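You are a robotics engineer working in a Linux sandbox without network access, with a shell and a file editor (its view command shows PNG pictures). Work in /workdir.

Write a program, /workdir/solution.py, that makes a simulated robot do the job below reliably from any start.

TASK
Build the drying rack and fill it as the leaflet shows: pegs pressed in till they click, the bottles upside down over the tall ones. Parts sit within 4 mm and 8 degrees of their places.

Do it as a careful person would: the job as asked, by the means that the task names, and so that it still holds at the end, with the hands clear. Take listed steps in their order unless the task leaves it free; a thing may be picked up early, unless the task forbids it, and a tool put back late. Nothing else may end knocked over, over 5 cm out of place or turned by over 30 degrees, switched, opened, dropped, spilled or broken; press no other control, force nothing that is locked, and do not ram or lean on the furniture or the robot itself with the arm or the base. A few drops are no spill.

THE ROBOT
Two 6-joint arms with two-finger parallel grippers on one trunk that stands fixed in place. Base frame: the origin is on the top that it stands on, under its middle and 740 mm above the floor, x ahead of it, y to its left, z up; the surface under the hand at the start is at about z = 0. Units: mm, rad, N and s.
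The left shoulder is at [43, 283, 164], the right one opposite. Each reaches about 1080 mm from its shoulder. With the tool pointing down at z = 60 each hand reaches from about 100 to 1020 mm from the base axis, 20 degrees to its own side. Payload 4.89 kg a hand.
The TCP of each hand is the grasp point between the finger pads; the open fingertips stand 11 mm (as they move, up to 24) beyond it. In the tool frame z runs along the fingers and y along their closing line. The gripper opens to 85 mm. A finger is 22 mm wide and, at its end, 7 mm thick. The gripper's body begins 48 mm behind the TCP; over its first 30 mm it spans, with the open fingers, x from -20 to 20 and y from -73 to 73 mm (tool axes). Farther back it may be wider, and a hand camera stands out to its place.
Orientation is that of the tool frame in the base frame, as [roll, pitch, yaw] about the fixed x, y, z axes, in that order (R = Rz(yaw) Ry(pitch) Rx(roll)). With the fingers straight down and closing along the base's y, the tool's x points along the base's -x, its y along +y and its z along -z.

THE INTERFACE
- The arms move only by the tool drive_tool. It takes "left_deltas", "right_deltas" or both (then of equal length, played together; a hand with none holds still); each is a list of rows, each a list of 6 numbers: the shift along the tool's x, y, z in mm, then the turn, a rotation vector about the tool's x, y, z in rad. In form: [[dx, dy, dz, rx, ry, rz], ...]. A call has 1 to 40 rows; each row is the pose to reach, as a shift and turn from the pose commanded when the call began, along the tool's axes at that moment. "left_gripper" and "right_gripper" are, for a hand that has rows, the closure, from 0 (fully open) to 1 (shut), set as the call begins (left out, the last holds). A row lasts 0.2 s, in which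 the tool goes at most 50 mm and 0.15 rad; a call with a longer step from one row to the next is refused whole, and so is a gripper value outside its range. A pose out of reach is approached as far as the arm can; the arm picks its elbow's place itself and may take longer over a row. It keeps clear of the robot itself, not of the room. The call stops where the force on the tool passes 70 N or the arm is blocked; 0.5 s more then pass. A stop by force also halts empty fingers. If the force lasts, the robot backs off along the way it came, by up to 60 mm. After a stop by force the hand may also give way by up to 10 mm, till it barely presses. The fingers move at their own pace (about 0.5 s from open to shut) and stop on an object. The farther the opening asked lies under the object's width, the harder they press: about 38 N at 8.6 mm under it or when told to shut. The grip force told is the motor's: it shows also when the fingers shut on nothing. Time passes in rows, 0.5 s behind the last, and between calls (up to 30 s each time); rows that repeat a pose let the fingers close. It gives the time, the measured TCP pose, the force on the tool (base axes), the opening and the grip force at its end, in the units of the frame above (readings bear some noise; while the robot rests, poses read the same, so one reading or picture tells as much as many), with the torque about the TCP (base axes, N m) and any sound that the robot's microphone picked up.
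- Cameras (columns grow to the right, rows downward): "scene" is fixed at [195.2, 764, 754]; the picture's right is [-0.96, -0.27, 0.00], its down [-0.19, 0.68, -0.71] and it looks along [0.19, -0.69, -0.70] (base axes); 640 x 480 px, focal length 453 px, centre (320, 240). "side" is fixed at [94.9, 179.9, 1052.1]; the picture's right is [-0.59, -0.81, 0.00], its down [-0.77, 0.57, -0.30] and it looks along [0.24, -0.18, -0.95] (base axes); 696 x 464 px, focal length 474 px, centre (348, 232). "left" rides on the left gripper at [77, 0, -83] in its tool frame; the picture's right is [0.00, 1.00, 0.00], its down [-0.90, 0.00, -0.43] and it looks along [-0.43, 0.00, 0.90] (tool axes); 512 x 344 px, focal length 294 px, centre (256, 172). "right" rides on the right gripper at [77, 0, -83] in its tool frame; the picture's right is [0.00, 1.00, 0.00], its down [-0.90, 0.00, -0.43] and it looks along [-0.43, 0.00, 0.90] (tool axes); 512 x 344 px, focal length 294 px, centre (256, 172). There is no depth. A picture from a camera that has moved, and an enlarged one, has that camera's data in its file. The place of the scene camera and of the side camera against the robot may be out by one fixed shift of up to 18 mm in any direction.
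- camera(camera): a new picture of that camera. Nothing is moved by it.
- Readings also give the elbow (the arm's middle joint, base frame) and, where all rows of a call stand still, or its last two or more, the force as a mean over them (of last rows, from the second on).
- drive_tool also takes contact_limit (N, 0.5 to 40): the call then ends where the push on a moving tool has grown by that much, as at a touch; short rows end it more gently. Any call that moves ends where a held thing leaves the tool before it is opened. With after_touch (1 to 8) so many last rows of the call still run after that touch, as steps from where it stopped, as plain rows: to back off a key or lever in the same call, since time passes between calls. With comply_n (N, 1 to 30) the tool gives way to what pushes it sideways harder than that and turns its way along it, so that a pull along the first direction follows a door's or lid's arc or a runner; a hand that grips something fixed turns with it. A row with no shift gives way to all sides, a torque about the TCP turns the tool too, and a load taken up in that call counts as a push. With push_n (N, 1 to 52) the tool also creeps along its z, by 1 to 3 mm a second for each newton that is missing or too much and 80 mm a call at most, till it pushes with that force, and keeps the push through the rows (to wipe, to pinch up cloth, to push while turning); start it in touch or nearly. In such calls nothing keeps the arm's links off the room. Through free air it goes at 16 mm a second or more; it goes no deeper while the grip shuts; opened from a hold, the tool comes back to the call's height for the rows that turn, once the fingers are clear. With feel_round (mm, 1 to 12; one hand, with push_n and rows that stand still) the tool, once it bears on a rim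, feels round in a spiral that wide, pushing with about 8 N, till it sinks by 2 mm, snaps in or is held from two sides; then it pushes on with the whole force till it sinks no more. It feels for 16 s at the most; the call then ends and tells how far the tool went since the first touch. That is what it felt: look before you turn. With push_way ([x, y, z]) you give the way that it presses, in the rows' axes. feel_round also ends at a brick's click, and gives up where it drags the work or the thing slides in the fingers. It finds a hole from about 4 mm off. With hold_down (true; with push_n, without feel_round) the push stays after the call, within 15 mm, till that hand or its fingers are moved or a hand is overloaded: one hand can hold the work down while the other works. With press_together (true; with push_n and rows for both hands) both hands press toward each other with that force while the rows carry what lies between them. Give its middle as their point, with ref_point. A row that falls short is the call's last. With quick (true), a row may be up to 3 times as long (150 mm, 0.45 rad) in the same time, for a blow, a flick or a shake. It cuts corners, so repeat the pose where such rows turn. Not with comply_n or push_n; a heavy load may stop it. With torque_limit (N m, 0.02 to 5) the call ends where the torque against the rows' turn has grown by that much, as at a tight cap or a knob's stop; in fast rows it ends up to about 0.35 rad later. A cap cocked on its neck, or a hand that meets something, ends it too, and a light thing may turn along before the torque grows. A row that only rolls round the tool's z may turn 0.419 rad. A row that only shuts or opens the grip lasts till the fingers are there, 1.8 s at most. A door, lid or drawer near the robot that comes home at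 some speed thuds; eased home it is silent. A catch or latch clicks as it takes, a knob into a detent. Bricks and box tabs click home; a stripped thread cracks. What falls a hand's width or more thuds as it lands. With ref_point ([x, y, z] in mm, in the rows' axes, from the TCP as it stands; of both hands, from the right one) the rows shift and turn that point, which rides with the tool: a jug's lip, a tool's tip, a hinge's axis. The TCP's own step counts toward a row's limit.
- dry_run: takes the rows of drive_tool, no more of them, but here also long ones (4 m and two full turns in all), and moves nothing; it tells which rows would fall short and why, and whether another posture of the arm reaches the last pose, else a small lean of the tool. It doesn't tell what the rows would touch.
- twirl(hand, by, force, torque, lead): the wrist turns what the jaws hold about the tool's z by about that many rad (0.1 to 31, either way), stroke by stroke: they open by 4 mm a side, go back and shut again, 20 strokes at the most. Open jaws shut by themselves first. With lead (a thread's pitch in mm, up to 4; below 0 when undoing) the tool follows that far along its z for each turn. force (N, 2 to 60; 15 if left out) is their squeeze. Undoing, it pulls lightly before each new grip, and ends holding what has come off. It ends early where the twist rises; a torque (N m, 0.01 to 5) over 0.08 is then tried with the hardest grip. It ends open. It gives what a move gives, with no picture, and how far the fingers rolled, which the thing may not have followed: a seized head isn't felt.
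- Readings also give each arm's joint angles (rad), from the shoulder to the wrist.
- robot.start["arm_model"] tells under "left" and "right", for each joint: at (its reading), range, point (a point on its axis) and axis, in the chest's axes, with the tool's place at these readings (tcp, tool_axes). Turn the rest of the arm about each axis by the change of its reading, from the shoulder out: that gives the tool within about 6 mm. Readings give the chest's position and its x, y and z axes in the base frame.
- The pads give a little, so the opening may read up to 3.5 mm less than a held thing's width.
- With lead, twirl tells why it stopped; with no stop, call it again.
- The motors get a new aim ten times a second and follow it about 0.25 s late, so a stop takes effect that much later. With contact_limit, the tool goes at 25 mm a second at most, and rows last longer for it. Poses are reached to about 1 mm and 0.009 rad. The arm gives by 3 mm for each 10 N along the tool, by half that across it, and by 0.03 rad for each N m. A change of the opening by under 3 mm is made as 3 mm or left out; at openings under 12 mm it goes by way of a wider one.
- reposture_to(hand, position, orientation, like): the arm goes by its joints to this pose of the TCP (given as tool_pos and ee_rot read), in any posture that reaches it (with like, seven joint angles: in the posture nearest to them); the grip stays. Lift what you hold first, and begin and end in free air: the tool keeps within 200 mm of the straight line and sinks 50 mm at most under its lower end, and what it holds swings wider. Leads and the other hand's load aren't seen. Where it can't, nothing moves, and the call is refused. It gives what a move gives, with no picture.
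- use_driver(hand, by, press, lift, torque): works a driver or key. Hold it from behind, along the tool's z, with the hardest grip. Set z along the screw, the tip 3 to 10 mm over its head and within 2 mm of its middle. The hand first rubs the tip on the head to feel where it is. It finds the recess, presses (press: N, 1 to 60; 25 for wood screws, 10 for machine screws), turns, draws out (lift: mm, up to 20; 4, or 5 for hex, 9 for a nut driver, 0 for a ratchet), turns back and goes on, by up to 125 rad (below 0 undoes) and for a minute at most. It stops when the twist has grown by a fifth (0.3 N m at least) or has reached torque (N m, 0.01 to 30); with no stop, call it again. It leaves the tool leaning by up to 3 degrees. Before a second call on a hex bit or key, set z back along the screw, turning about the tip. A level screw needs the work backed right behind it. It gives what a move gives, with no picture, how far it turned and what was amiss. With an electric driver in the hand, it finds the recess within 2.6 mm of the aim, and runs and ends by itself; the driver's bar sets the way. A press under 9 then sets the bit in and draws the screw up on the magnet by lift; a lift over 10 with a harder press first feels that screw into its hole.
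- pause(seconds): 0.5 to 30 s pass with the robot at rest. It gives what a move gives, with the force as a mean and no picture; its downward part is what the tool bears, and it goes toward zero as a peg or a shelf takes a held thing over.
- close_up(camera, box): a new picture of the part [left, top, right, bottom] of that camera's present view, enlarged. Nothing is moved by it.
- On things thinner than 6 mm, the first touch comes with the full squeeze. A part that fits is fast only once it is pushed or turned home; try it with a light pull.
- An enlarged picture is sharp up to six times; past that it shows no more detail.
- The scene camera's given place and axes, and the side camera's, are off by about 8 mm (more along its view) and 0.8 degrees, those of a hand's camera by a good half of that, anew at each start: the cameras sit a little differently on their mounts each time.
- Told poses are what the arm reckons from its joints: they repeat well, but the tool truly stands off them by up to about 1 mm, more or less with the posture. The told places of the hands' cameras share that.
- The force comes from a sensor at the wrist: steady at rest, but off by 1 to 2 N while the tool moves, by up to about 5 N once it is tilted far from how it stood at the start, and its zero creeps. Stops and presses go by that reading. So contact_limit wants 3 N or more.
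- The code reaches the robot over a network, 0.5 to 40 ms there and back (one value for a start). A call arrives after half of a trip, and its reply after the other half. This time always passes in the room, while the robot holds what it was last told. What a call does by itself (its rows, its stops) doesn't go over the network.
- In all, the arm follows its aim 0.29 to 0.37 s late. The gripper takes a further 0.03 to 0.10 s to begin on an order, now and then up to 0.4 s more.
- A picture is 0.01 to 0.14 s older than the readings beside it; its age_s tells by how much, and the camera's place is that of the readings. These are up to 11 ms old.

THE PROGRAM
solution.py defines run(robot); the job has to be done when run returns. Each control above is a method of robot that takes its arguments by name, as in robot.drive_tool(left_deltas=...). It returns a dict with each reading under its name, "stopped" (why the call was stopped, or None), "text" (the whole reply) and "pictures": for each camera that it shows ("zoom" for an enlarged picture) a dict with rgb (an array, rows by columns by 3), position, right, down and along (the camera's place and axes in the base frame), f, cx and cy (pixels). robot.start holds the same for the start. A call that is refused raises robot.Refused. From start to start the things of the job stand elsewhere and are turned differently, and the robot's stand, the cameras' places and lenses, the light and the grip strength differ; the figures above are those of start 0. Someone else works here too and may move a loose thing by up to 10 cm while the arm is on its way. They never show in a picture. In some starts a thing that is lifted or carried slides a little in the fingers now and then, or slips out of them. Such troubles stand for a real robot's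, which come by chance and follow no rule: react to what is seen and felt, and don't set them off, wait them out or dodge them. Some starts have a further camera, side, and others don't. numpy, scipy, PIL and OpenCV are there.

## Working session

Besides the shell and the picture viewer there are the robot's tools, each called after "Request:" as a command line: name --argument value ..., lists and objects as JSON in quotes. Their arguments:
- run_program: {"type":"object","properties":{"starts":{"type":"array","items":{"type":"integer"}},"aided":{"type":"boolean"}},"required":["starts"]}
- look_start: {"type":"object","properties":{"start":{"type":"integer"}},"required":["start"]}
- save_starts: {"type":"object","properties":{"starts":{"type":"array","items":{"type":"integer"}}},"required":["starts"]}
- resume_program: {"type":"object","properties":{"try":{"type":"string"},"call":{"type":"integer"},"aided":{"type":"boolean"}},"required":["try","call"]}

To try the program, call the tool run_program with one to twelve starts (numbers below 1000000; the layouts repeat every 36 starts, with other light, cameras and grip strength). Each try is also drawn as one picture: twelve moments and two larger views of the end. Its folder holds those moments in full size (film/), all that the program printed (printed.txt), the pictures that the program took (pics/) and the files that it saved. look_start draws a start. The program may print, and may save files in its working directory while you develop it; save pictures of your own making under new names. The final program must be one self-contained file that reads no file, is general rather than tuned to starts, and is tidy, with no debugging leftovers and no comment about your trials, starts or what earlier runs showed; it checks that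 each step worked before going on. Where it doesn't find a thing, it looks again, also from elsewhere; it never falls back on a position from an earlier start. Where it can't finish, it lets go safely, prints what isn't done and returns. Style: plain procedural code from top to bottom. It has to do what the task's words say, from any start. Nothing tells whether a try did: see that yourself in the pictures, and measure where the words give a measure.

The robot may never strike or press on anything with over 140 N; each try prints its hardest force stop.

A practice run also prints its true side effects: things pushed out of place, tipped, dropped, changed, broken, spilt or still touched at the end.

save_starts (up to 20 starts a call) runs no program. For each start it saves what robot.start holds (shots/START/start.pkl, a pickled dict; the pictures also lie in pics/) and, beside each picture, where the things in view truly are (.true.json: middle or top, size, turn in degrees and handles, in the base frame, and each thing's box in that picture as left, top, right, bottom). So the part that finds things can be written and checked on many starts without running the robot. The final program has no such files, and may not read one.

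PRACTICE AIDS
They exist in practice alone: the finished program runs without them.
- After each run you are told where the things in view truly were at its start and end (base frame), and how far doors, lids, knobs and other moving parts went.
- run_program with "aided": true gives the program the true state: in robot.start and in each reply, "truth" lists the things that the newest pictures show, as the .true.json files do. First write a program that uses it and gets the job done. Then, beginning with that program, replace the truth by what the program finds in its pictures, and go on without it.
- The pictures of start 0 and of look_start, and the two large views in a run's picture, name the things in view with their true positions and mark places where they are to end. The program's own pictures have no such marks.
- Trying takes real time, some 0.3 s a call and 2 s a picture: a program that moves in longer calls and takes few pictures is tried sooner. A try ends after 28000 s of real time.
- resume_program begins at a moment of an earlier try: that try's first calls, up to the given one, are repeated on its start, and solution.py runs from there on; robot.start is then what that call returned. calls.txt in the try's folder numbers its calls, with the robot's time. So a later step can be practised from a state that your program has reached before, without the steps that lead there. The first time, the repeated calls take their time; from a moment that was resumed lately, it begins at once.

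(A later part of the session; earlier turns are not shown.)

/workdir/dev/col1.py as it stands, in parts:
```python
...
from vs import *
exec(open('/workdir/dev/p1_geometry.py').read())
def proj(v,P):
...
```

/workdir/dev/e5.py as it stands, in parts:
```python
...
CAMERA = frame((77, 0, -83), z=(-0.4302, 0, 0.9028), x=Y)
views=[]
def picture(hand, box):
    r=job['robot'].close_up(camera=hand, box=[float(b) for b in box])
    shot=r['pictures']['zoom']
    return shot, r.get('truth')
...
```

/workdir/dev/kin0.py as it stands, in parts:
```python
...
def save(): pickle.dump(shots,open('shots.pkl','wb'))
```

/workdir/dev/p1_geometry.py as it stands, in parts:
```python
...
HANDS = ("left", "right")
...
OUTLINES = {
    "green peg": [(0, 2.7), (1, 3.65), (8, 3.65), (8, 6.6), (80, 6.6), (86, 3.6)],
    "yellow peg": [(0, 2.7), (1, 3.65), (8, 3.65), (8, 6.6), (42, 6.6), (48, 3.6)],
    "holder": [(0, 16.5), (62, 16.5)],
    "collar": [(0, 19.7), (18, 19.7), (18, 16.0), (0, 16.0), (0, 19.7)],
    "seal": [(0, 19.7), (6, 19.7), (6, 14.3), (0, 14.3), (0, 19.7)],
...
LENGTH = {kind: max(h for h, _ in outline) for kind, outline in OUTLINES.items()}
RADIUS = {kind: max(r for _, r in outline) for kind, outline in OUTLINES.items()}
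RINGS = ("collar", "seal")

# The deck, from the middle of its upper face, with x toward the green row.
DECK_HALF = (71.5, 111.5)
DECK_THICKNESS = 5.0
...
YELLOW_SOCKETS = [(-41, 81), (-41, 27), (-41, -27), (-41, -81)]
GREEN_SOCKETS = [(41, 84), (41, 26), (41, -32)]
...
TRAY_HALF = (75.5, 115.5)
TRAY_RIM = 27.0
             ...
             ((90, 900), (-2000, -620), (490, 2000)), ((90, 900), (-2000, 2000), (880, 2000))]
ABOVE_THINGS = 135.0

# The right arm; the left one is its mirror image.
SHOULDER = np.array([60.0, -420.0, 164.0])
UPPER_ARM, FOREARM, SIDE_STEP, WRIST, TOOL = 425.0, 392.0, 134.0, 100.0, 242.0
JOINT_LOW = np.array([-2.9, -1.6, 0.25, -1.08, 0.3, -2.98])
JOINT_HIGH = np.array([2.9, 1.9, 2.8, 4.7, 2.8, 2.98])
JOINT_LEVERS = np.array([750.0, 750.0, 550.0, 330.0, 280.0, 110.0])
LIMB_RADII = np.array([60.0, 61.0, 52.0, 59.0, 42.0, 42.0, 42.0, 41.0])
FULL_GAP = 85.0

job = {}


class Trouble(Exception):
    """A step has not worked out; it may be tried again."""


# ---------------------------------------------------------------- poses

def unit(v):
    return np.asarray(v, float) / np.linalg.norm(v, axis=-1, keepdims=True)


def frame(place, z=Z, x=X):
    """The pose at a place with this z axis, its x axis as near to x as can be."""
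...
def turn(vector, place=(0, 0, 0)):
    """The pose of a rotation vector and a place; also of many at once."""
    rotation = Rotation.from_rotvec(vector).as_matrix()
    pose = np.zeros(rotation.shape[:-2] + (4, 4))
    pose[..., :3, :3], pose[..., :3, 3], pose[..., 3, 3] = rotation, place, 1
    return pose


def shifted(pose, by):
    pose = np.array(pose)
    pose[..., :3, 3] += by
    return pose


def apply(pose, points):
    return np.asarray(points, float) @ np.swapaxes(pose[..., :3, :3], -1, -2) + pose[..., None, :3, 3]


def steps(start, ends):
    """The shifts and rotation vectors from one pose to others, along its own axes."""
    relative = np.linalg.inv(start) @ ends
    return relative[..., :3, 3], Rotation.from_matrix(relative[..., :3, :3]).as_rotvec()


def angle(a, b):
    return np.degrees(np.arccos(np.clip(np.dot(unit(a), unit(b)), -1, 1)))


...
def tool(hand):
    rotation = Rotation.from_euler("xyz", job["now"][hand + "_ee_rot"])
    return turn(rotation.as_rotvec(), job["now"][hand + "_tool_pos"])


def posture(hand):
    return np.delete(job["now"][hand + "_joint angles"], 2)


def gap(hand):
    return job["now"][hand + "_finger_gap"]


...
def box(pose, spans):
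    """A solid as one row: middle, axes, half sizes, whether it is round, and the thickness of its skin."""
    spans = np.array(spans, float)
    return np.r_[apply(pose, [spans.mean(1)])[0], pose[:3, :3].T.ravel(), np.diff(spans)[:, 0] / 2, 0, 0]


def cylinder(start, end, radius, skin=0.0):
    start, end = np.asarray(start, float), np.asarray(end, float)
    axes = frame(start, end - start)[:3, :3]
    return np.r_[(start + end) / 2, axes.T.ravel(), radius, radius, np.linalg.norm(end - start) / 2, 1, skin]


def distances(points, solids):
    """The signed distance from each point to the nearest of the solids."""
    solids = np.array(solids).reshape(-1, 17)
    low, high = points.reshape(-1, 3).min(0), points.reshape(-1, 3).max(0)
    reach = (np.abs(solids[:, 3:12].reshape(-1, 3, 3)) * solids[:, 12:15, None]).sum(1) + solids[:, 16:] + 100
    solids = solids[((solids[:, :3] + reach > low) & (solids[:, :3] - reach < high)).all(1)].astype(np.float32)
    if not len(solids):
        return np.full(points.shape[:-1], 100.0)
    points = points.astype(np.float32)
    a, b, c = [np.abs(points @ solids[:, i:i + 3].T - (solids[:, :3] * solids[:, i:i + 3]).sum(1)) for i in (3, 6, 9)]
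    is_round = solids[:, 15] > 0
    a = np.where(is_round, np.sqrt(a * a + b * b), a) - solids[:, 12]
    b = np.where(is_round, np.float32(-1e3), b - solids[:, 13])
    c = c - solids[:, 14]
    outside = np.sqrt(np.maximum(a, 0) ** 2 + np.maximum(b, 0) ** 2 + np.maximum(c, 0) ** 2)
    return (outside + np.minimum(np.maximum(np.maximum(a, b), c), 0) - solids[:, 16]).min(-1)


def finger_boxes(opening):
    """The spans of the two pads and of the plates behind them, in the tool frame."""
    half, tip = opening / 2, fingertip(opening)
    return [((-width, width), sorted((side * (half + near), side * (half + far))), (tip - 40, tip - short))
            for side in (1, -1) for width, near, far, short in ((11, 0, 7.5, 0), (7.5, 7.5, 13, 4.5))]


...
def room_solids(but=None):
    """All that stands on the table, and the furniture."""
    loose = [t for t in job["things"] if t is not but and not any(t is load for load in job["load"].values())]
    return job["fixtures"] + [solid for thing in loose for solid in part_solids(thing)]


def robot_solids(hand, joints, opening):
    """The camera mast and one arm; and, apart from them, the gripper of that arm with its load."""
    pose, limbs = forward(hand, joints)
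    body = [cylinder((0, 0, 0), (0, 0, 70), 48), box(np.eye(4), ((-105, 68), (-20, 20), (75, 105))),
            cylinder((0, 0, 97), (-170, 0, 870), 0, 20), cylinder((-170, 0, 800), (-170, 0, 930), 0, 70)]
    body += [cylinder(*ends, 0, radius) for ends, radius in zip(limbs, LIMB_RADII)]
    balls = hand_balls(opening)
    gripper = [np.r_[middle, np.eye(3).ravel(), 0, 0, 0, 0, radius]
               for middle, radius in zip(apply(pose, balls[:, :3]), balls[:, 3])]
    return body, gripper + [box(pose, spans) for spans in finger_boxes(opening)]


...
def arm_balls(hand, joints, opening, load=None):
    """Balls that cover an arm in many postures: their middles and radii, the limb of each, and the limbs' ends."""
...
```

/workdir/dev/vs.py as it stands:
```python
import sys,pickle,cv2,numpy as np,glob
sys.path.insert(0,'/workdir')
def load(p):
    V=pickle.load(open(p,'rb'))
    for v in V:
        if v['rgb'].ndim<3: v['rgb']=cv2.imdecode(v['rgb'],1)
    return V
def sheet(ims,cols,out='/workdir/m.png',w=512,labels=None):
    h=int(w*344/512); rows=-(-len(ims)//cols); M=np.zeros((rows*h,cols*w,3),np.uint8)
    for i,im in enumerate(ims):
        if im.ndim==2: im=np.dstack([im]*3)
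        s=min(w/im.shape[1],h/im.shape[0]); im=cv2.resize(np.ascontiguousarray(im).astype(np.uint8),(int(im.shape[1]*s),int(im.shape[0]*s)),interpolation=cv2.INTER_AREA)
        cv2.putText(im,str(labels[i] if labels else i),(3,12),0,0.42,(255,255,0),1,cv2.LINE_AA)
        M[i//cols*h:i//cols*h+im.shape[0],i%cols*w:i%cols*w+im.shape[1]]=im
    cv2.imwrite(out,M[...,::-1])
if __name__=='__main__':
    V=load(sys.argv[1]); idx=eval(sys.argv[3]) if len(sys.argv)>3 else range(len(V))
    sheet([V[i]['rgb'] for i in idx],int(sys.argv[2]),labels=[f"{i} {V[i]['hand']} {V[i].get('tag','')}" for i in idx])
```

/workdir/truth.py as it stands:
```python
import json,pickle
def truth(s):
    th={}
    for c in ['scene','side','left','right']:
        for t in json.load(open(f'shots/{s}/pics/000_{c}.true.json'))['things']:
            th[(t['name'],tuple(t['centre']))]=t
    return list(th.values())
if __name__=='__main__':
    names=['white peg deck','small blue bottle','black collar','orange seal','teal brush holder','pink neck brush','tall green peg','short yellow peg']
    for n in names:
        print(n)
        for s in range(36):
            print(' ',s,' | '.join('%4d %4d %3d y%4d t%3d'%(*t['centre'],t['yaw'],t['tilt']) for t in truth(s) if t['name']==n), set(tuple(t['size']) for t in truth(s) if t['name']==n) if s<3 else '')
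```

View /workdir/m.png

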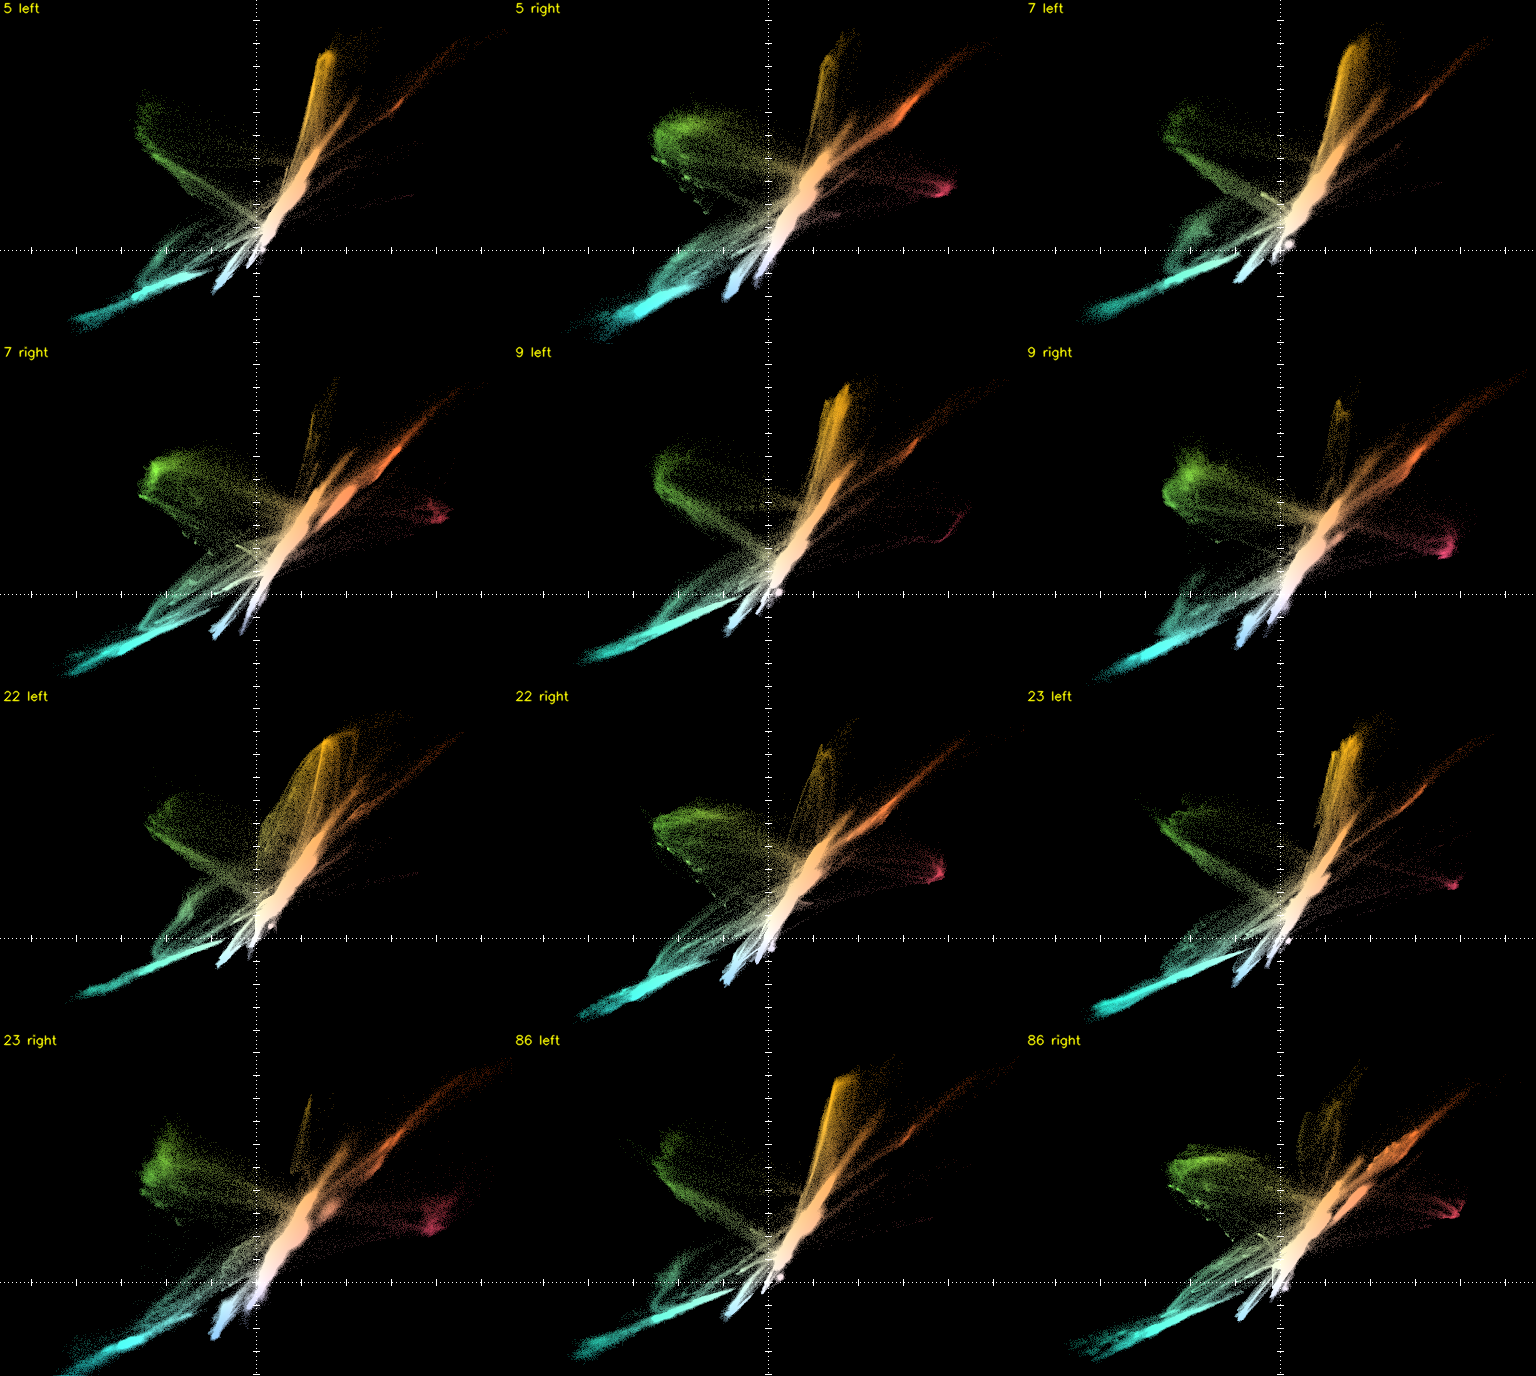

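```bash
cd /workdir; cat > dev/p3_vision.py <<'E'


# ---------------------------------------------------------------- pictures

def close_up(hand, corner, size):
    """An enlarged part of a hand camera's picture."""
    area = [float(v) for v in np.r_[corner, np.add(corner, size)]]
    return job["robot"].close_up(camera=hand, box=area)["pictures"]["zoom"]


def make_view(hand, shot, rgb):
    """A picture with its camera, and with the pixels marked that show the robot itself."""
    view = {"hand": hand, "rgb": rgb, "mount": frame(shot["position"], shot["along"], shot["right"]),
            "f": shot["f"], "centre": np.array([shot["cx"], shot["cy"]]) - 0.5, "maps": {},
            "smooth": cv2.GaussianBlur(rgb.astype(np.float32), (0, 0), 0.8)}
    eye, shapes = camera(view)[:3, 3], []
    for arm in HANDS:
        middles, radii, limb, limbs = arm_balls(arm, posture(arm), gap(arm))
        base = np.linspace(*limbs[0, 0], 5)
        for middle, radius in zip(np.r_[middles[0, limb < 9], base], np.r_[radii[limb < 9], [LIMB_RADII[0] + 12] * 5]):
            distance = np.linalg.norm(middle - eye)
            if distance > radius + 6:
                spread = (radius + 1) / np.sqrt(distance ** 2 - (radius + 1) ** 2)
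                shapes.append(apply(frame(eye, middle - eye), 100 * (spread * ROUND + Z)))
        shapes += [corners(box(tool(arm), np.add(spans, (-1.2, 1.2)))) for spans in finger_boxes(gap(arm))]
    view["robot"] = paint(view, shapes + [corners(solid) for solid in MAST[:2]]) > 0
    return view


def wide_view(hand):
    """All that a hand camera sees, at twice its resolution."""
    half = PICTURE / 2
    tiles = [[close_up(hand, half * (column, row), half) for column in (0, 1)] for row in (0, 1)]
    return make_view(hand, tiles[0][0], np.vstack([np.hstack([tile["rgb"] for tile in row]) for row in tiles]))


def near_view(hand, points, border=12.0):
    """A close picture of the place of some points."""
    lens = {"hand": hand, "mount": tool(hand) @ CAMERA, "f": job["focal"][hand], "centre": PICTURE / 2}
    pixels, scale = project(lens, points)
    low = np.clip(pixels.min(0) - border / scale.min(), 0, PICTURE)
    high = np.clip(pixels.max(0) + border / scale.min(), 0, PICTURE)
    size = PICTURE * np.clip(((high - low) / PICTURE).max(), 0.25, 1)
    shot = close_up(hand, np.clip((low + high - size) / 2, 0, PICTURE - size), size)
    return make_view(hand, shot, shot["rgb"])


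def camera(view):
    return view["mount"] @ job["correction"][view["hand"]]


def project(view, points):
    """Where points appear in a view, and how many mm a pixel spans there."""
    local = apply(np.linalg.inv(camera(view)), points)
    scale = np.maximum(local[..., 2], 3.0) / view["f"]
    return view["centre"] + local[..., :2] / scale[..., None], scale


def on_level(view, pixels, height):
    """The points at this height that appear at these pixels."""
    pose = camera(view)
    rays = ((np.asarray(pixels) - view["centre"]) / view["f"]) @ pose[:3, :2].T + pose[:3, 2]
    return pose[:3, 3] + rays * (height - pose[2, 3]) / np.minimum(rays[..., 2:], -0.02)


def corners(solid):
    """Points round a solid."""
    outer = np.r_[ROUND - Z, ROUND + Z] if solid[15] else np.array(list(itertools.product((-1, 1), repeat=3)))
    return solid[:3] + (outer * solid[12:15]) @ solid[3:12].reshape(3, 3)


def paint(view, shapes):
    """A mask of the pixels covered by convex shapes, each given by points."""
    mask, pose = np.zeros(view["rgb"].shape[:2], np.uint8), camera(view)
    for points in shapes:
        if ((points - pose[:3, 3]) @ pose[:3, 2]).mean() > 10:
            pixels = np.clip(project(view, points)[0], -2e4, 2e4)
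            cv2.fillConvexPoly(mask, cv2.convexHull(np.int32(pixels * 8)), 1, cv2.LINE_8, 3)
    return mask


def sample(image, pixels):
    pixels = np.float32(pixels)
    return cv2.remap(image, pixels[..., 0], pixels[..., 1], cv2.INTER_LINEAR, borderMode=cv2.BORDER_REPLICATE)


def colour_map(view, colour):
    """From 0 to 1, how surely each pixel has a colour."""
    if colour not in view["maps"]:
        red, green, blue = cv2.split(view["smooth"] * np.float32(job["balance"][view["hand"]]))
        total = red + green + blue + 12
        light = red / np.median(red[::4, ::4][~view["robot"][::4, ::4]] if not view["robot"].all() else red)
        redness, yellowness = (red - green) / total, (red + green - 2 * blue) / total
        bounds = [a * redness + b * yellowness + c * light + d for a, b, c, d in COLOURS[colour]]
        view["maps"][colour] = np.clip(np.min(bounds, 0) + 0.5, 0, 1)
    return view["maps"][colour]


# ---------------------------------------------------------------- outlines

def round_outline(outline, eye, spacing):
    """Points on the visible outline of a turned part, and the outward normals of its surface there."""
    profile = np.array(outline, float)
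    bore = profile[:, 1].min() if np.array_equal(profile[0], profile[-1]) else 0.0
    outer = profile[:2] if bore else profile
    if not bore:
        profile = np.r_[[(profile[0, 0], 0)], profile, [(profile[-1, 0], 0)]]
    slopes = np.diff(profile, axis=0)
    normals = unit(slopes[:, ::-1] * (-1, 1))
    away, bearing = np.hypot(*eye[:2]), np.arctan2(eye[1], eye[0])
    found = []
    for i, (start, slope, normal) in enumerate(zip(profile, slopes, normals)):
        level = normal @ start - normal[0] * eye[2]
        if abs(level) < abs(normal[1]) * away and start[1] > bore:
            count = int(np.linalg.norm(slope) / spacing)
            for place in start + slope * ((np.arange(count) + 0.5) / max(count, 1))[:, None]:
                found += [np.r_[place, normal, side * np.arccos(level / normal[1] / away)] for side in (1, -1)]
        if start[1] > 0 and slopes[i - 1, 1] * slope[0] > slopes[i - 1, 0] * slope[1]:
            turns = np.linspace(-np.pi, np.pi, int(2 * np.pi * start[1] / spacing) + 6, endpoint=False)
            sight = np.column_stack([np.full(len(turns), eye[2]), away * np.cos(turns)]) - start
            before, after = sight @ normals[i - 1], sight @ normal
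            mixed = np.abs(after)[:, None] * normals[i - 1] + np.abs(before)[:, None] * normal
            found += [np.r_[start, unit(m), t] for m, t in zip(mixed[before * after < 0], turns[before * after < 0])]
    height, radius, up, out, around = np.array(found).reshape(-1, 5).T
    outward = np.column_stack([np.cos(around + bearing), np.sin(around + bearing), 0 * around])
    points, normals = outward * radius[:, None] + np.outer(height, Z), outward * out[:, None] + np.outer(up, Z)
    reach = np.linspace(-1, 1, 61)[:, None] * np.hypot(outer[-1, 0], 2 * outer[:, 1].max())
    rays = (points + 0.6 * normals)[:, None] + reach * unit(eye - points)[:, None]
    across = np.hypot(rays[..., 0], rays[..., 1])
    clear = ~((across >= bore) & (across < np.interp(rays[..., 2], *outer.T, left=0, right=0))).any(1)
    return points[clear], normals[clear]


def flat_outline(half, low, high, eye, spacing):
    """Points on the outline of a flat block, short of its corners, and the outward normals there."""
    points, normals = [], []
    for (across, along), side in itertools.product(((0, 1), (1, 0)), (1, -1)):
        outward, lengthwise = side * np.eye(3)[across], np.eye(3)[along]
        middle = outward * half[across] + Z * (low if eye @ outward > half[across] else high)
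        normal = unit(np.cross(lengthwise, eye - middle))
        for place in np.arange(12 - half[along], half[along] - 12, spacing):
            points.append(middle + place * lengthwise)
            normals.append(normal * np.sign(normal @ outward))
    return np.array(points), np.array(normals)


def outlines(thing, eye):
    """The outlines of a thing as seen from a point of its own frame: points, normals and colour of each."""
    kind = thing["kind"]
    if kind in BLOCKS:
        found = [flat_outline(*BLOCKS[kind], eye, 6.0) + (COLOUR[kind],)]
        for colour, sockets in (("yellow", YELLOW_SOCKETS), ("green", GREEN_SOCKETS)) if kind == "deck" else ():
            for place in np.column_stack([sockets, np.zeros(len(sockets))]):
                points, normals = round_outline(SOCKET, eye - place, 2.5)
                found.append((points + place, normals, colour))
        return found
    foot = Z * LENGTH[kind] / 2
    points, normals = round_outline(OUTLINES[kind], eye + foot, 1.2 + LENGTH[kind] / 60)
    found = [(points - foot, normals, COLOUR[kind])]
    if kind in MOUTHS and eye[2] * MOUTHS[kind][0] > LENGTH[kind] / 2 + 0.4 * np.hypot(*eye[:2]):
        points = MOUTHS[kind][1] * ROUND + MOUTHS[kind][0] * foot
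        normals = unit(np.cross(np.cross(Z, ROUND), eye - points))
        found.append((points, -normals * np.sign((normals * ROUND).sum(1))[:, None], None))
    return found


def find_edges(thing, view, solids, reach):
    """Look across the outlines of a thing for edges, up to reach mm to either side.

    Gives the outline points that are in sight, their normals, how far outside of each the edge lies, how clear
    the edge is, and how well the colours fit on its two sides; and the share of the points that is in sight.
    """
    pose, eye = thing["pose"], camera(view)[:3, 3]
    parts = outlines(thing, apply(np.linalg.inv(pose), [eye])[0])
    points = apply(pose, np.concatenate([part[0] for part in parts]))
    normals = np.concatenate([part[1] for part in parts]) @ pose[:3, :3].T
    pixels, scale = project(view, points)
    seen = ((pixels > 4) & (pixels < np.array(view["rgb"].shape[1::-1]) - 5)).all(1)
    seen[seen] = ~view["robot"][tuple(np.int32(pixels[seen]).T[::-1])]
    if seen.any():
        rays = points[seen, None] + unit(eye - points[seen])[:, None] * np.geomspace(2, 170, 36)[:, None]
        seen[seen] = distances(rays, solids).min(1) > -1.0
    if seen.sum() < 6:
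        return np.zeros((0, 3)), np.zeros((0, 3)), np.zeros(0), np.zeros(0), np.zeros(0), 0.0
    across = project(view, points + normals)[0] - pixels
    step = np.maximum(reach / 8, 0.6 * scale)
    offsets = np.arange(-12, 13)
    lines = pixels[:, None] + (step[:, None] * offsets)[..., None] * across[:, None]
    rgb = sample(view["smooth"], lines)
    change = np.linalg.norm(rgb[:, 2:] - rgb[:, :-2], axis=-1) / (rgb[:, 1:-1].mean(-1) + 25)
    fits, first = np.full((len(points), 19), 0.6), 0
    for part, _, colour in parts:
        if colour and len(part):
            member = sample(colour_map(view, colour), lines[first:first + len(part)])
            inside, outside = np.maximum(member[:, :-6], member[:, 1:-5]), np.minimum(member[:, 6:], member[:, 5:-1])
            fits[first:first + len(part)] = inside * (1 - 0.8 * outside)
        first += len(part)
    peak = (change[:, 2:-2] >= change[:, 1:-3]) & (change[:, 2:-2] >= change[:, 3:-1])
    clear = change[:, 2:-2] / (change[:, 2:-2] + 0.12) * peak
    near = np.exp(-0.5 * (step[:, None] * offsets[3:-3] / np.maximum(reach, 2 * scale)[:, None]) ** 2)
    best, rows = np.argmax(clear * (fits + 0.2) * near, 1), np.arange(len(points))
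    before, top, after = [change[rows, best + k] for k in (1, 2, 3)]
    outside = (best - 9 + np.clip((after - before) / (4 * top - 2 * before - 2 * after + 1e-6), -0.5, 0.5)) * step
    return points[seen], normals[seen], outside[seen], clear[rows, best][seen], fits[rows, best][seen], seen.mean()


def fit(thing, views, reaches=(5, 3, 2, 1.2, 1.2), doubt=(30, 30, 4, 0.15), calibrating=False):
    """A copy of the thing, moved till its outlines lie on the edges in the views, with marks for that match.

    doubt tells how far it may be from its given pose: along x, y and z, and in angle. When calibrating, the
    camera of the views is corrected along with it. The marks are "match" and "in sight", from 0 to 1.
    """
    solids = [solid for solid in room_solids(but=thing) if solid[2] + solid[14] > 12 and thing["kind"] != "leaflet"]
    start, thing, hand = thing["pose"], dict(thing), views[0]["hand"]
    trust = 1 / np.r_[doubt[:3], doubt[3], doubt[3], 1.0, np.array([8, 8, 8, 0.03, 0.03, 0.03]) * (calibrating or 1e-6)]
    for reach in reaches:
        pose = thing["pose"]
        moved = np.r_[pose[:3, 3] - start[:3, 3], Rotation.from_matrix(pose[:3, :3] @ start[:3, :3].T).as_rotvec()]
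        rows, gaps = [np.diag(trust)], [-trust * np.r_[moved, np.hstack(steps(np.eye(4), job["correction"][hand])) * calibrating]]
        marks = []
        for view in views:
            points, normals, outside, clear, fits, share = find_edges(thing, view, solids, reach)
            lens, blur = camera(view), 0.3 + 0.4 * project(view, pose[None, :3, 3])[1][0]
            weight = np.sqrt(clear * (fits + 0.2) / (1 + (outside / (0.3 * reach + 0.5 * blur)) ** 2) / (len(points) + 30))
            weight *= 12 / blur
            slopes = [normals, np.cross(points - pose[:3, 3], normals),
                      -normals @ lens[:3, :3], -np.cross(points - lens[:3, 3], normals) @ lens[:3, :3]]
            rows.append(np.hstack(slopes) * weight[:, None])
            gaps.append(outside * weight)
            hits = np.minimum(clear / 0.5, 1) * (0.3 + 0.7 * np.minimum(fits / 0.6, 1)) * np.exp(-0.5 * (outside / blur) ** 2)
            marks.append((hits.sum() / (len(points) + 2), share))
        change = np.linalg.lstsq(np.vstack(rows), np.hstack(gaps), rcond=None)[0]
        thing["pose"] = turn(change[3:6], pose[:3, 3] + change[:3]) @ shifted(pose, -pose[:3, 3])
        if calibrating:
            job["correction"][hand] = job["correction"][hand] @ turn(change[9:], change[6:9])
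    matches, shares = np.array(marks).T
    thing["match"], thing["in sight"] = matches @ shares / (shares.sum() + 1e-6), shares.max()
    return thing
E
python3 - <<'E'
p='dev/p1_geometry.py'; s=open(p).read()
s=s.replace('''RINGS = ("collar", "seal")
''','''RINGS = ("collar", "seal")
MOUTHS = {"bottle": (-1, 12.5), "holder": (1, 14.5)}
SOCKET = [(0, 7.75), (9, 7.75)]
''')
s=s.replace('''ABOVE_THINGS = 135.0
''','''ABOVE_THINGS = 135.0
BLOCKS = {"deck": (DECK_HALF, -DECK_THICKNESS, 0), "tray": (TRAY_HALF, 6, TRAY_RIM), "leaflet": ((152, 210), -2, 0)}

# A colour lies within bounds on redness, yellowness and lightness: each row, ending in a constant, is above 0.
COLOURS = {
    "yellow": [(-18, 7, 0, -1.5), (0, 7, 0, -3.0), (15, 0, 0, 0.6)],
    "green": [(-12, 0, 0, -0.5), (3, 7, 0, -0.7)],
    "teal": [(-15, 0, 0, -1.7), (-3, -7, 0, 0.7)],
    "orange": [(15, -4.8, 0, -0.9), (-3, 9, 0, -3.3)],
    "pink": [(10, -4, 0, -0.9), (3, -9, 0, 3.3)],
    "blue": [(-8, -10, 0, 0.5), (25, -5, 0, 1.2), (0, 0, 5, -1.8)],
    "black": [(0, 0, -5, 2.9), (0, -7, 0, 1.7), (15, 0, 0, 1.0)],
    "white": [(0, -12, 0, 1.6), (0, 0, 4, -3.0), (20, 0, 0, 1.0)],
}
COLOUR = {"green peg": "green", "yellow peg": "yellow", "holder": "teal", "collar": "black", "seal": "orange",
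          "bottle": "blue", "brush": "pink", "deck": "white", "tray": "teal", "leaflet": "white"}
WOOD = np.array([1.3, 1.0, 0.66])
PICTURE = np.array([512.0, 344.0])
ROUND = np.array([(np.cos(a), np.sin(a), 0) for a in np.arange(24) * np.pi / 12])
''')
s=s.replace('''    body = [cylinder((0, 0, 0), (0, 0, 70), 48), box(np.eye(4), ((-105, 68), (-20, 20), (75, 105))),
            cylinder((0, 0, 97), (-170, 0, 870), 0, 20), cylinder((-170, 0, 800), (-170, 0, 930), 0, 70)]
    body += [cylinder(*ends, 0, radius) for ends, radius in zip(limbs, LIMB_RADII)]
''','''    body = MAST + [cylinder(*ends, 0, radius) for ends, radius in zip(limbs, LIMB_RADII)]
''')
s=s.replace('''def distances(points, solids):''','''CAMERA = frame((77, 0, -83), (-0.4302, 0, 0.9028), Y)
MAST = [cylinder((0, 0, 0), (0, 0, 70), 48), box(np.eye(4), ((-105, 68), (-20, 20), (75, 105))),
        cylinder((0, 0, 97), (-170, 0, 870), 0, 20), cylinder((-170, 0, 800), (-170, 0, 930), 0, 70)]


def distances(points, solids):''')
open(p,'w').write(s)
E
cat > dev/off.py <<'E'
# offline harness
import sys,time; sys.path.insert(0,'/workdir/dev'); sys.path.insert(0,'/workdir')
from vs import *
import os
for p in sorted(glob.glob('/workdir/dev/p[0-9]_*.py')): exec(compile(open(p).read(),p,'exec'))
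np.set_printoptions(suppress=True,precision=2,linewidth=170)
def reset():
    job.clear(); job.update(things=[],fixtures=[],load={h:None for h in HANDS},random=np.random.default_rng(0),correction={h:np.eye(4) for h in HANDS},balance={h:np.ones(3) for h in HANDS},focal={h:293.9 for h in HANDS})
reset()
def from_shot(p):
    now={}
    for h in HANDS:
        now[h+'_tool_pos']=p['tool'][h][:3,3]; now[h+'_ee_rot']=Rotation.from_matrix(p['tool'][h][:3,:3]).as_euler('xyz'); now[h+'_joint angles']=np.insert(p['q'][h],2,0); now[h+'_finger_gap']=p['gap'][h]
    job['now']=now; return make_view(p['cam'],p,p['rgb'])
def from_view(v):
    job['now']=v['now']; m=v['mount']
    w=make_view(v['hand'],dict(position=m[:3,3],along=m[:3,2],right=m[:3,0],f=v['f'],cx=v['centre'][0],cy=v['centre'][1]),v['rgb']); return w
def draw(view,things,reach=1.2,crop=None,up=1):
    im=view['rgb'].copy(); e=cv2.morphologyEx(view['robot'].astype(np.uint8),cv2.MORPH_GRADIENT,np.ones((3,3)))>0; im[e]=(255,0,255)
    im=cv2.resize(im,None,fx=up,fy=up,interpolation=cv2.INTER_CUBIC); allp=[]
    for t in things:
        P,N,o,c,f,sh=find_edges(t,view,[],reach)
        if not len(P): continue
        for p,q,cc in zip(project(view,P)[0],project(view,P+N*o[:,None])[0],c):
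            cv2.circle(im,tuple(np.int32(((p+.5)*up-.5)*8)),8,(255,0,0),-1,cv2.LINE_AA,3)
        allp.append(project(view,P)[0]*up)
    if crop and allp:
        a=np.concatenate(allp); lo=np.maximum(a.min(0)-crop,0).astype(int); hi=(a.max(0)+crop).astype(int); im=im[lo[1]:hi[1],lo[0]:hi[0]]
    return im
E
cat > dev/t1.py <<'E'
exec(open('/workdir/dev/off.py').read())
from truth import truth
print([t for t in truth(24) if 'deck' in t['name'] or 'seal' in t['name']])
S=pickle.load(open('/workdir/runs/005_start24/shots.pkl','rb'))
V=[from_shot(S[i]) for i in range(8)]
deck={'kind':'deck','pose':frame([410,250,11.5])}
t=time.time(); d=fit(deck,V,(10,8,5,3,2,1.2,1.2,1.2),(30,30,10,.05),True); print(time.time()-t,d['pose'][:3],d['match'],d['in sight'],np.hstack(steps(np.eye(4),job['correction']['left']))*[1,1,1,57,57,57])
for v in V:
    P,N,o,c,f,sh=find_edges(d,v,[],1.2); L=apply(np.linalg.inv(d['pose']),P); n=N@d['pose'][:3,:3]
    print([ (round(float(np.median(o[m])),2),round(float(o[m].std()),2)) if m.any() else None for m in (L[:,0]>70,L[:,0]<-70,L[:,1]>110,L[:,1]<-110,(abs(L[:,0])<60)&(abs(L[:,1])<100)&(L[:,2]>8),(abs(L[:,0])<60)&(abs(L[:,1])<100)&(L[:,2]<1))])
VT=[from_shot(S[i]) for i in range(23,29)]
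tr=fit({'kind':'tray','pose':frame([315,-20,0])},VT,(10,8,5,3,2,1.2,1.2,1.2),(30,30,10,.05),True); print(tr['pose'][:3],tr['match'],np.hstack(steps(np.eye(4),job['correction']['right']))*[1,1,1,57,57,57])
for v in VT:
    P,N,o,c,f,sh=find_edges(tr,v,[],1.2); L=apply(np.linalg.inv(tr['pose']),P)
    print([ (round(float(np.median(o[m])),2),round(float(o[m].std()),2),round(L[m,2].mean())) if m.any() else None for m in (L[:,0]>70,L[:,0]<-70,L[:,1]>110,L[:,1]<-110)])
sheet([draw(V[i],[d],up=2) for i in (0,6)]+[draw(VT[i],[tr],up=2) for i in (0,5)],2,w=800)
E
python3 dev/t1.py
```

```text
[{'name': 'white peg deck', 'centre': [410.0, 250.0, 24.0], 'size': [223.0, 143.0, 36.0], 'yaw': -90.0, 'tilt': 0, 'foot_top_z': [6.0, 42.0]}, {'name': 'orange seal', 'centre': [315.0, -200.0, 17.0], 'size': [40.0, 38.0, 6.0], 'yaw': -90.0, 'tilt': 0, 'foot_top_z': [14.0, 20.0]}, {'name': 'orange seal', 'centre': [315.0, -275.0, 17.0], 'size': [40.0, 38.0, 6.0], 'yaw': -90.0, 'tilt': 0, 'foot_top_z': [14.0, 20.0]}]
0.4703059196472168 [[  1.    -0.    -0.01 409.48]
 [  0.     1.     0.   250.2 ]
 [  0.01  -0.     1.    11.21]] 0.7566493884107582 1.0 [ 1.46 -0.63 -8.91  0.21  0.24 -0.19]
[(0.56, 0.17), (-0.18, 0.04), (0.43, 0.18), (0.11, 0.12), (-0.01, 0.27), (-0.13, 0.4)]
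[(0.72, 0.13), (-0.39, 0.09), (0.44, 0.15), (0.07, 0.09), (0.03, 0.23), (-0.07, 0.43)]
[(-0.02, 0.04), (-1.01, 0.63), (0.21, 0.25), (0.16, 0.15), (-0.39, 0.68), (-0.05, 0.19)]
[(0.02, 0.11), (-0.98, 0.67), (0.28, 0.19), (0.27, 0.09), (-0.4, 0.35), (0.03, 0.31)]
[(0.42, 0.14), (-0.33, 0.08), (0.2, 0.2), (-0.03, 0.1), (-0.21, 0.35), (0.07, 0.35)]
[(0.54, 0.15), (-0.45, 0.09), (0.21, 0.19), (0.15, 0.1), (-0.08, 0.27), (0.02, 0.28)]
[(-0.02, 0.15), (-0.84, 0.11), (0.22, 0.38), (-0.48, 0.19), (-0.43, 0.55), (-0.05, 0.32)]
[(0.36, 0.11), (-1.24, 0.18), (-0.55, 0.06), (0.46, 0.54), (-0.27, 0.89), (-0.16, 0.43)]
[[  1.    -0.01  -0.   320.69]
 [  0.01   1.     0.01 -20.14]
 [ -0.    -0.01   1.    -3.83]] 0.7671165898095246 [-6.27  1.32 -8.61  0.26 -0.17 -0.85]
[(0.05, 0.3, 27), (0.43, 0.23, 27), (0.0, 0.17, 27), (-0.21, 0.74, 27)]
[(0.2, 0.12, 27), (0.26, 0.13, 27), (-0.09, 0.14, 27), (0.1, 0.11, 27)]
[(-0.83, 0.6, 27), (-0.68, 0.5, 6), (-0.04, 0.34, 27), (-0.27, 1.35, 6)]
[(0.27, 0.19, 27), (0.04, 0.17, 27), (0.06, 0.14, 27), (-0.22, 0.15, 27)]
[(0.28, 0.12, 27), (0.05, 0.14, 27), (-0.36, 0.1, 27), (0.14, 0.09, 27)]
[(-0.08, 0.24, 27), (0.24, 1.16, 6), (-0.09, 0.63, 27), (-0.14, 0.19, 27)]
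```

View /workdir/m.png

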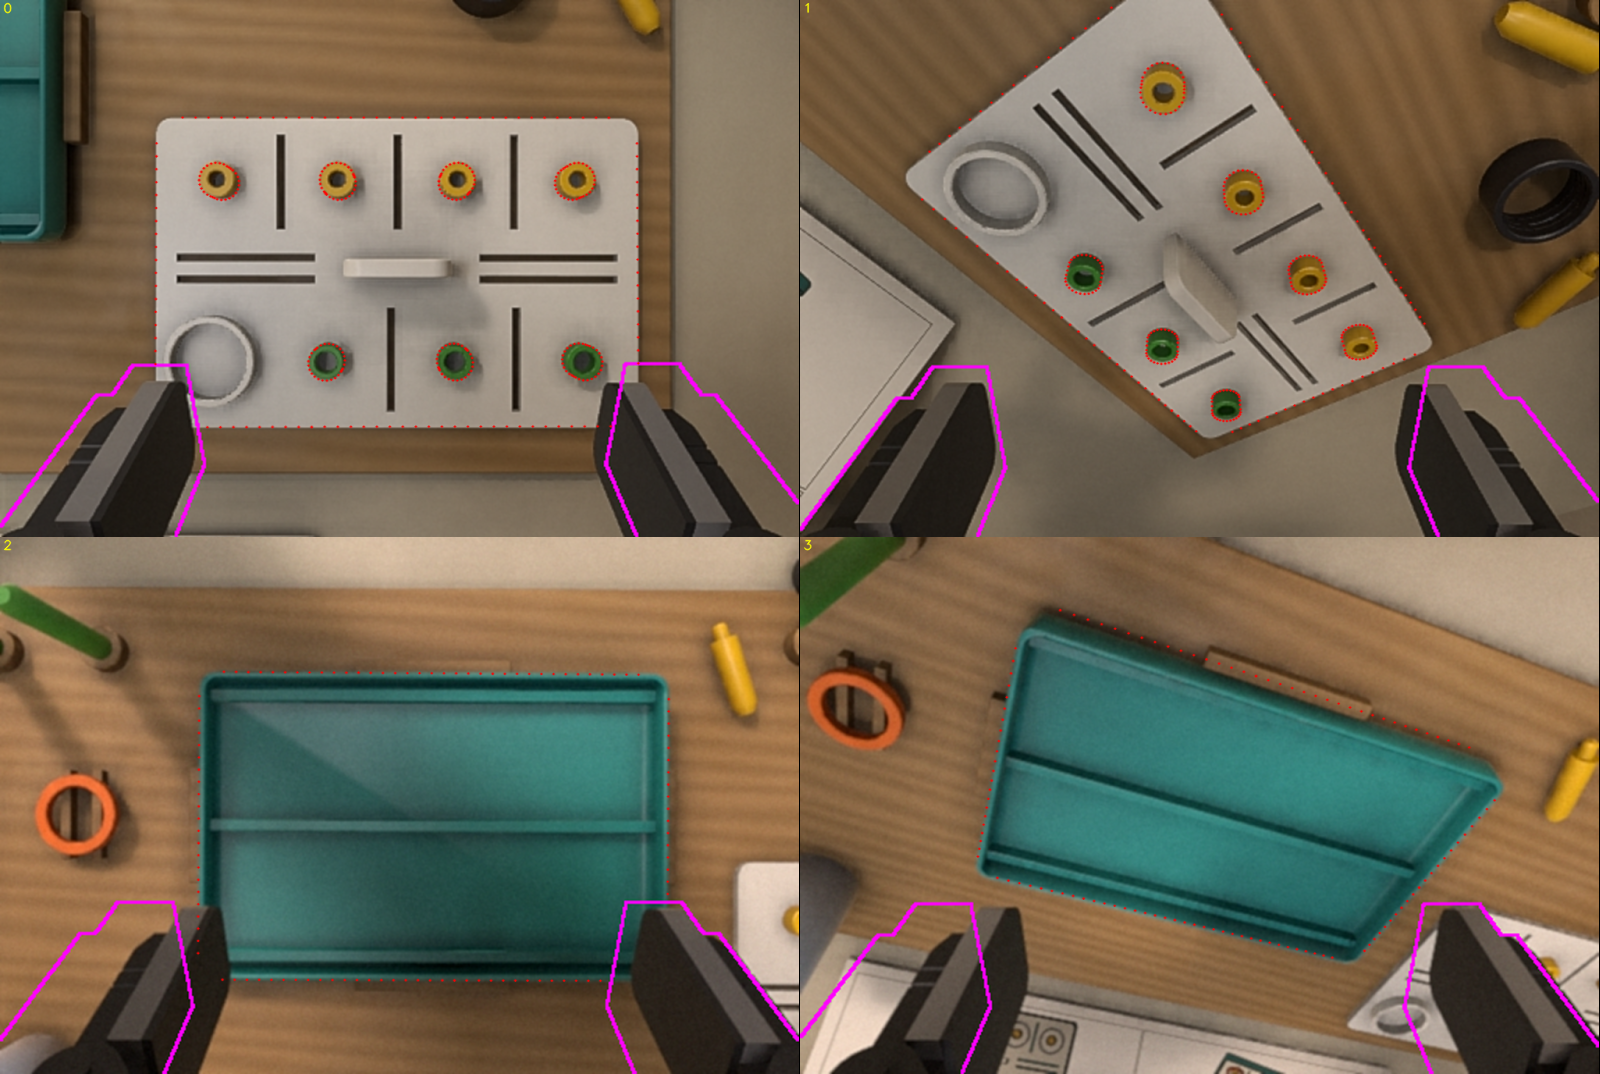

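```bash
cd /workdir; cat > dev/t2.py <<'E'
exec(open('/workdir/dev/off.py').read())
from truth import truth
print([t['centre'] for t in truth(8) if 'deck' in t['name'] or 'seal' in t['name']])
S8=pickle.load(open('/workdir/runs/004_start8/shots.pkl','rb'))
print([(i,s['cam'][0],s['tag'],[round(v) for v in s['position']]) for i,s in enumerate(S8)])
S=pickle.load(open('/workdir/runs/005_start24/shots.pkl','rb'))
V=[from_shot(S[i]) for i in range(8)]
def setd(p):
    global SOCKET,YELLOW_SOCKETS,GREEN_SOCKETS
    BLOCKS['deck']=((p[0],p[1]),-p[2],0); SOCKET=[(0,p[3]),(p[4],p[3])]
    YELLOW_SOCKETS=[(p[5],y*p[6]) for y in (1.5,.5,-.5,-1.5)]; GREEN_SOCKETS=[(p[7],y) for y in p[8:11]]
p=np.array([71.5,111.5,4,7.75,8,-41,54,41,84,26,-32.])
d={'kind':'deck','pose':frame([410,250,11.])}
def cost(p):
    setd(p); global d
    d=fit(d,V,(1.5,1.2,1.2),(30,30,10,.05),True); c=0;n=0
    for v in V:
        P,N,o,cl,f,sh=find_edges(d,v,[],1.2); c+=np.log1p((o/.4)**2).sum(); n+=len(o)
    return c/n
d=fit(d,V,(10,8,5,3,2,1.2,1.2,1.2),(30,30,10,.05),True)
for it in range(3):
    for k in range(len(p)):
        h=[.4,.25,.15][it]*(2 if k in(2,4) else 1); e=np.eye(len(p))[k]*h; a,b,c=cost(p-e),cost(p),cost(p+e)
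        p=p+e*(np.clip((a-c)/(2*(a+c-2*b)),-1.5,1.5) if a+c>2*b else np.sign(a-c))
    print(p,round(cost(p),3),d['pose'][:3,3],d['pose'][:2,2]*57,d['match'],np.hstack(steps(np.eye(4),job['correction']['left']))*[1,1,1,57,57,57])
np.save('/workdir/dev/c24L.npy',job['correction']['left'])
E
python3 dev/t2.py
```

```text
[[410.0, 250.0, 24.0], [315.0, -200.0, 17.0], [315.0, -275.0, 17.0]]
[(0, 'l', 'deck', [408, 249, 281]), (1, 'l', 'ring', [408, 249, 281]), (2, 'l', 'gs', [408, 249, 281]), (3, 'l', 'ys', [408, 249, 281]), (4, 'l', 'deck', [236, 250, 218]), (5, 'l', 'ring', [236, 250, 218]), (6, 'l', 'gs', [236, 250, 218]), (7, 'l', 'ys', [236, 250, 218]), (8, 'l', 'deck', [361, 251, 277]), (9, 'l', 'ring', [361, 251, 277]), (10, 'l', 'gs', [361, 251, 277]), (11, 'l', 'ys', [361, 251, 277]), (12, 'l', 'deck', [364, 248, 278]), (13, 'l', 'ring', [364, 248, 278]), (14, 'l', 'gs', [364, 248, 278]), (15, 'l', 'ys', [364, 248, 278]), (16, 'l', 'deck', [365, 251, 279]), (17, 'l', 'ring', [365, 251, 279]), (18, 'l', 'gs', [365, 251, 279]), (19, 'l', 'ys', [365, 251, 279]), (20, 'l', 'deck', [312, 106, 217]), (21, 'l', 'ring', [312, 106, 217]), (22, 'l', 'gs', [312, 106, 217]), (23, 'l', 'ys', [312, 106, 217]), (24, 'l', 'deck', [308, 392, 217]), (25, 'l', 'ring', [308, 392, 217]), (26, 'l', 'gs', [308, 392, 217]), (27, 'l', 'ys', [308, 392, 217]), (28, 'l', 'tray', [310, -31, 311]), (29, 'l', 'tray', [216, 132, 241]), (30, 'l', 'tray', [258, -28, 304]), (31, 'r', 'tray', [309, -30, 309]), (32, 'r', 'tray', [216, -192, 242]), (33, 'r', 'tray', [260, -30, 306])]
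[ 71.1  111.51   2.97   7.75   7.59 -41.26  54.07  40.4   83.86  26.02 -31.86] 0.41 [409.75 250.16  11.7 ] [-0.41  0.04] 0.8315290899148262 [ 1.44 -0.58 -8.56  0.21  0.24 -0.16]
[ 71.47 111.45   2.77   7.77   7.77 -41.64  53.97  40.15  83.91  26.07 -31.87] 0.307 [410.02 250.16  11.59] [-0.07  0.03] 0.8654792181604071 [ 1.46 -0.57 -8.62  0.22  0.24 -0.19]
[ 71.45 111.39   2.47   7.75   7.68 -41.86  53.9   40.1   83.96  26.09 -31.85] 0.278 [410.11 250.15  11.68] [0.08 0.03] 0.8774111116776551 [ 1.46 -0.58 -8.54  0.21  0.24 -0.2 ]
```

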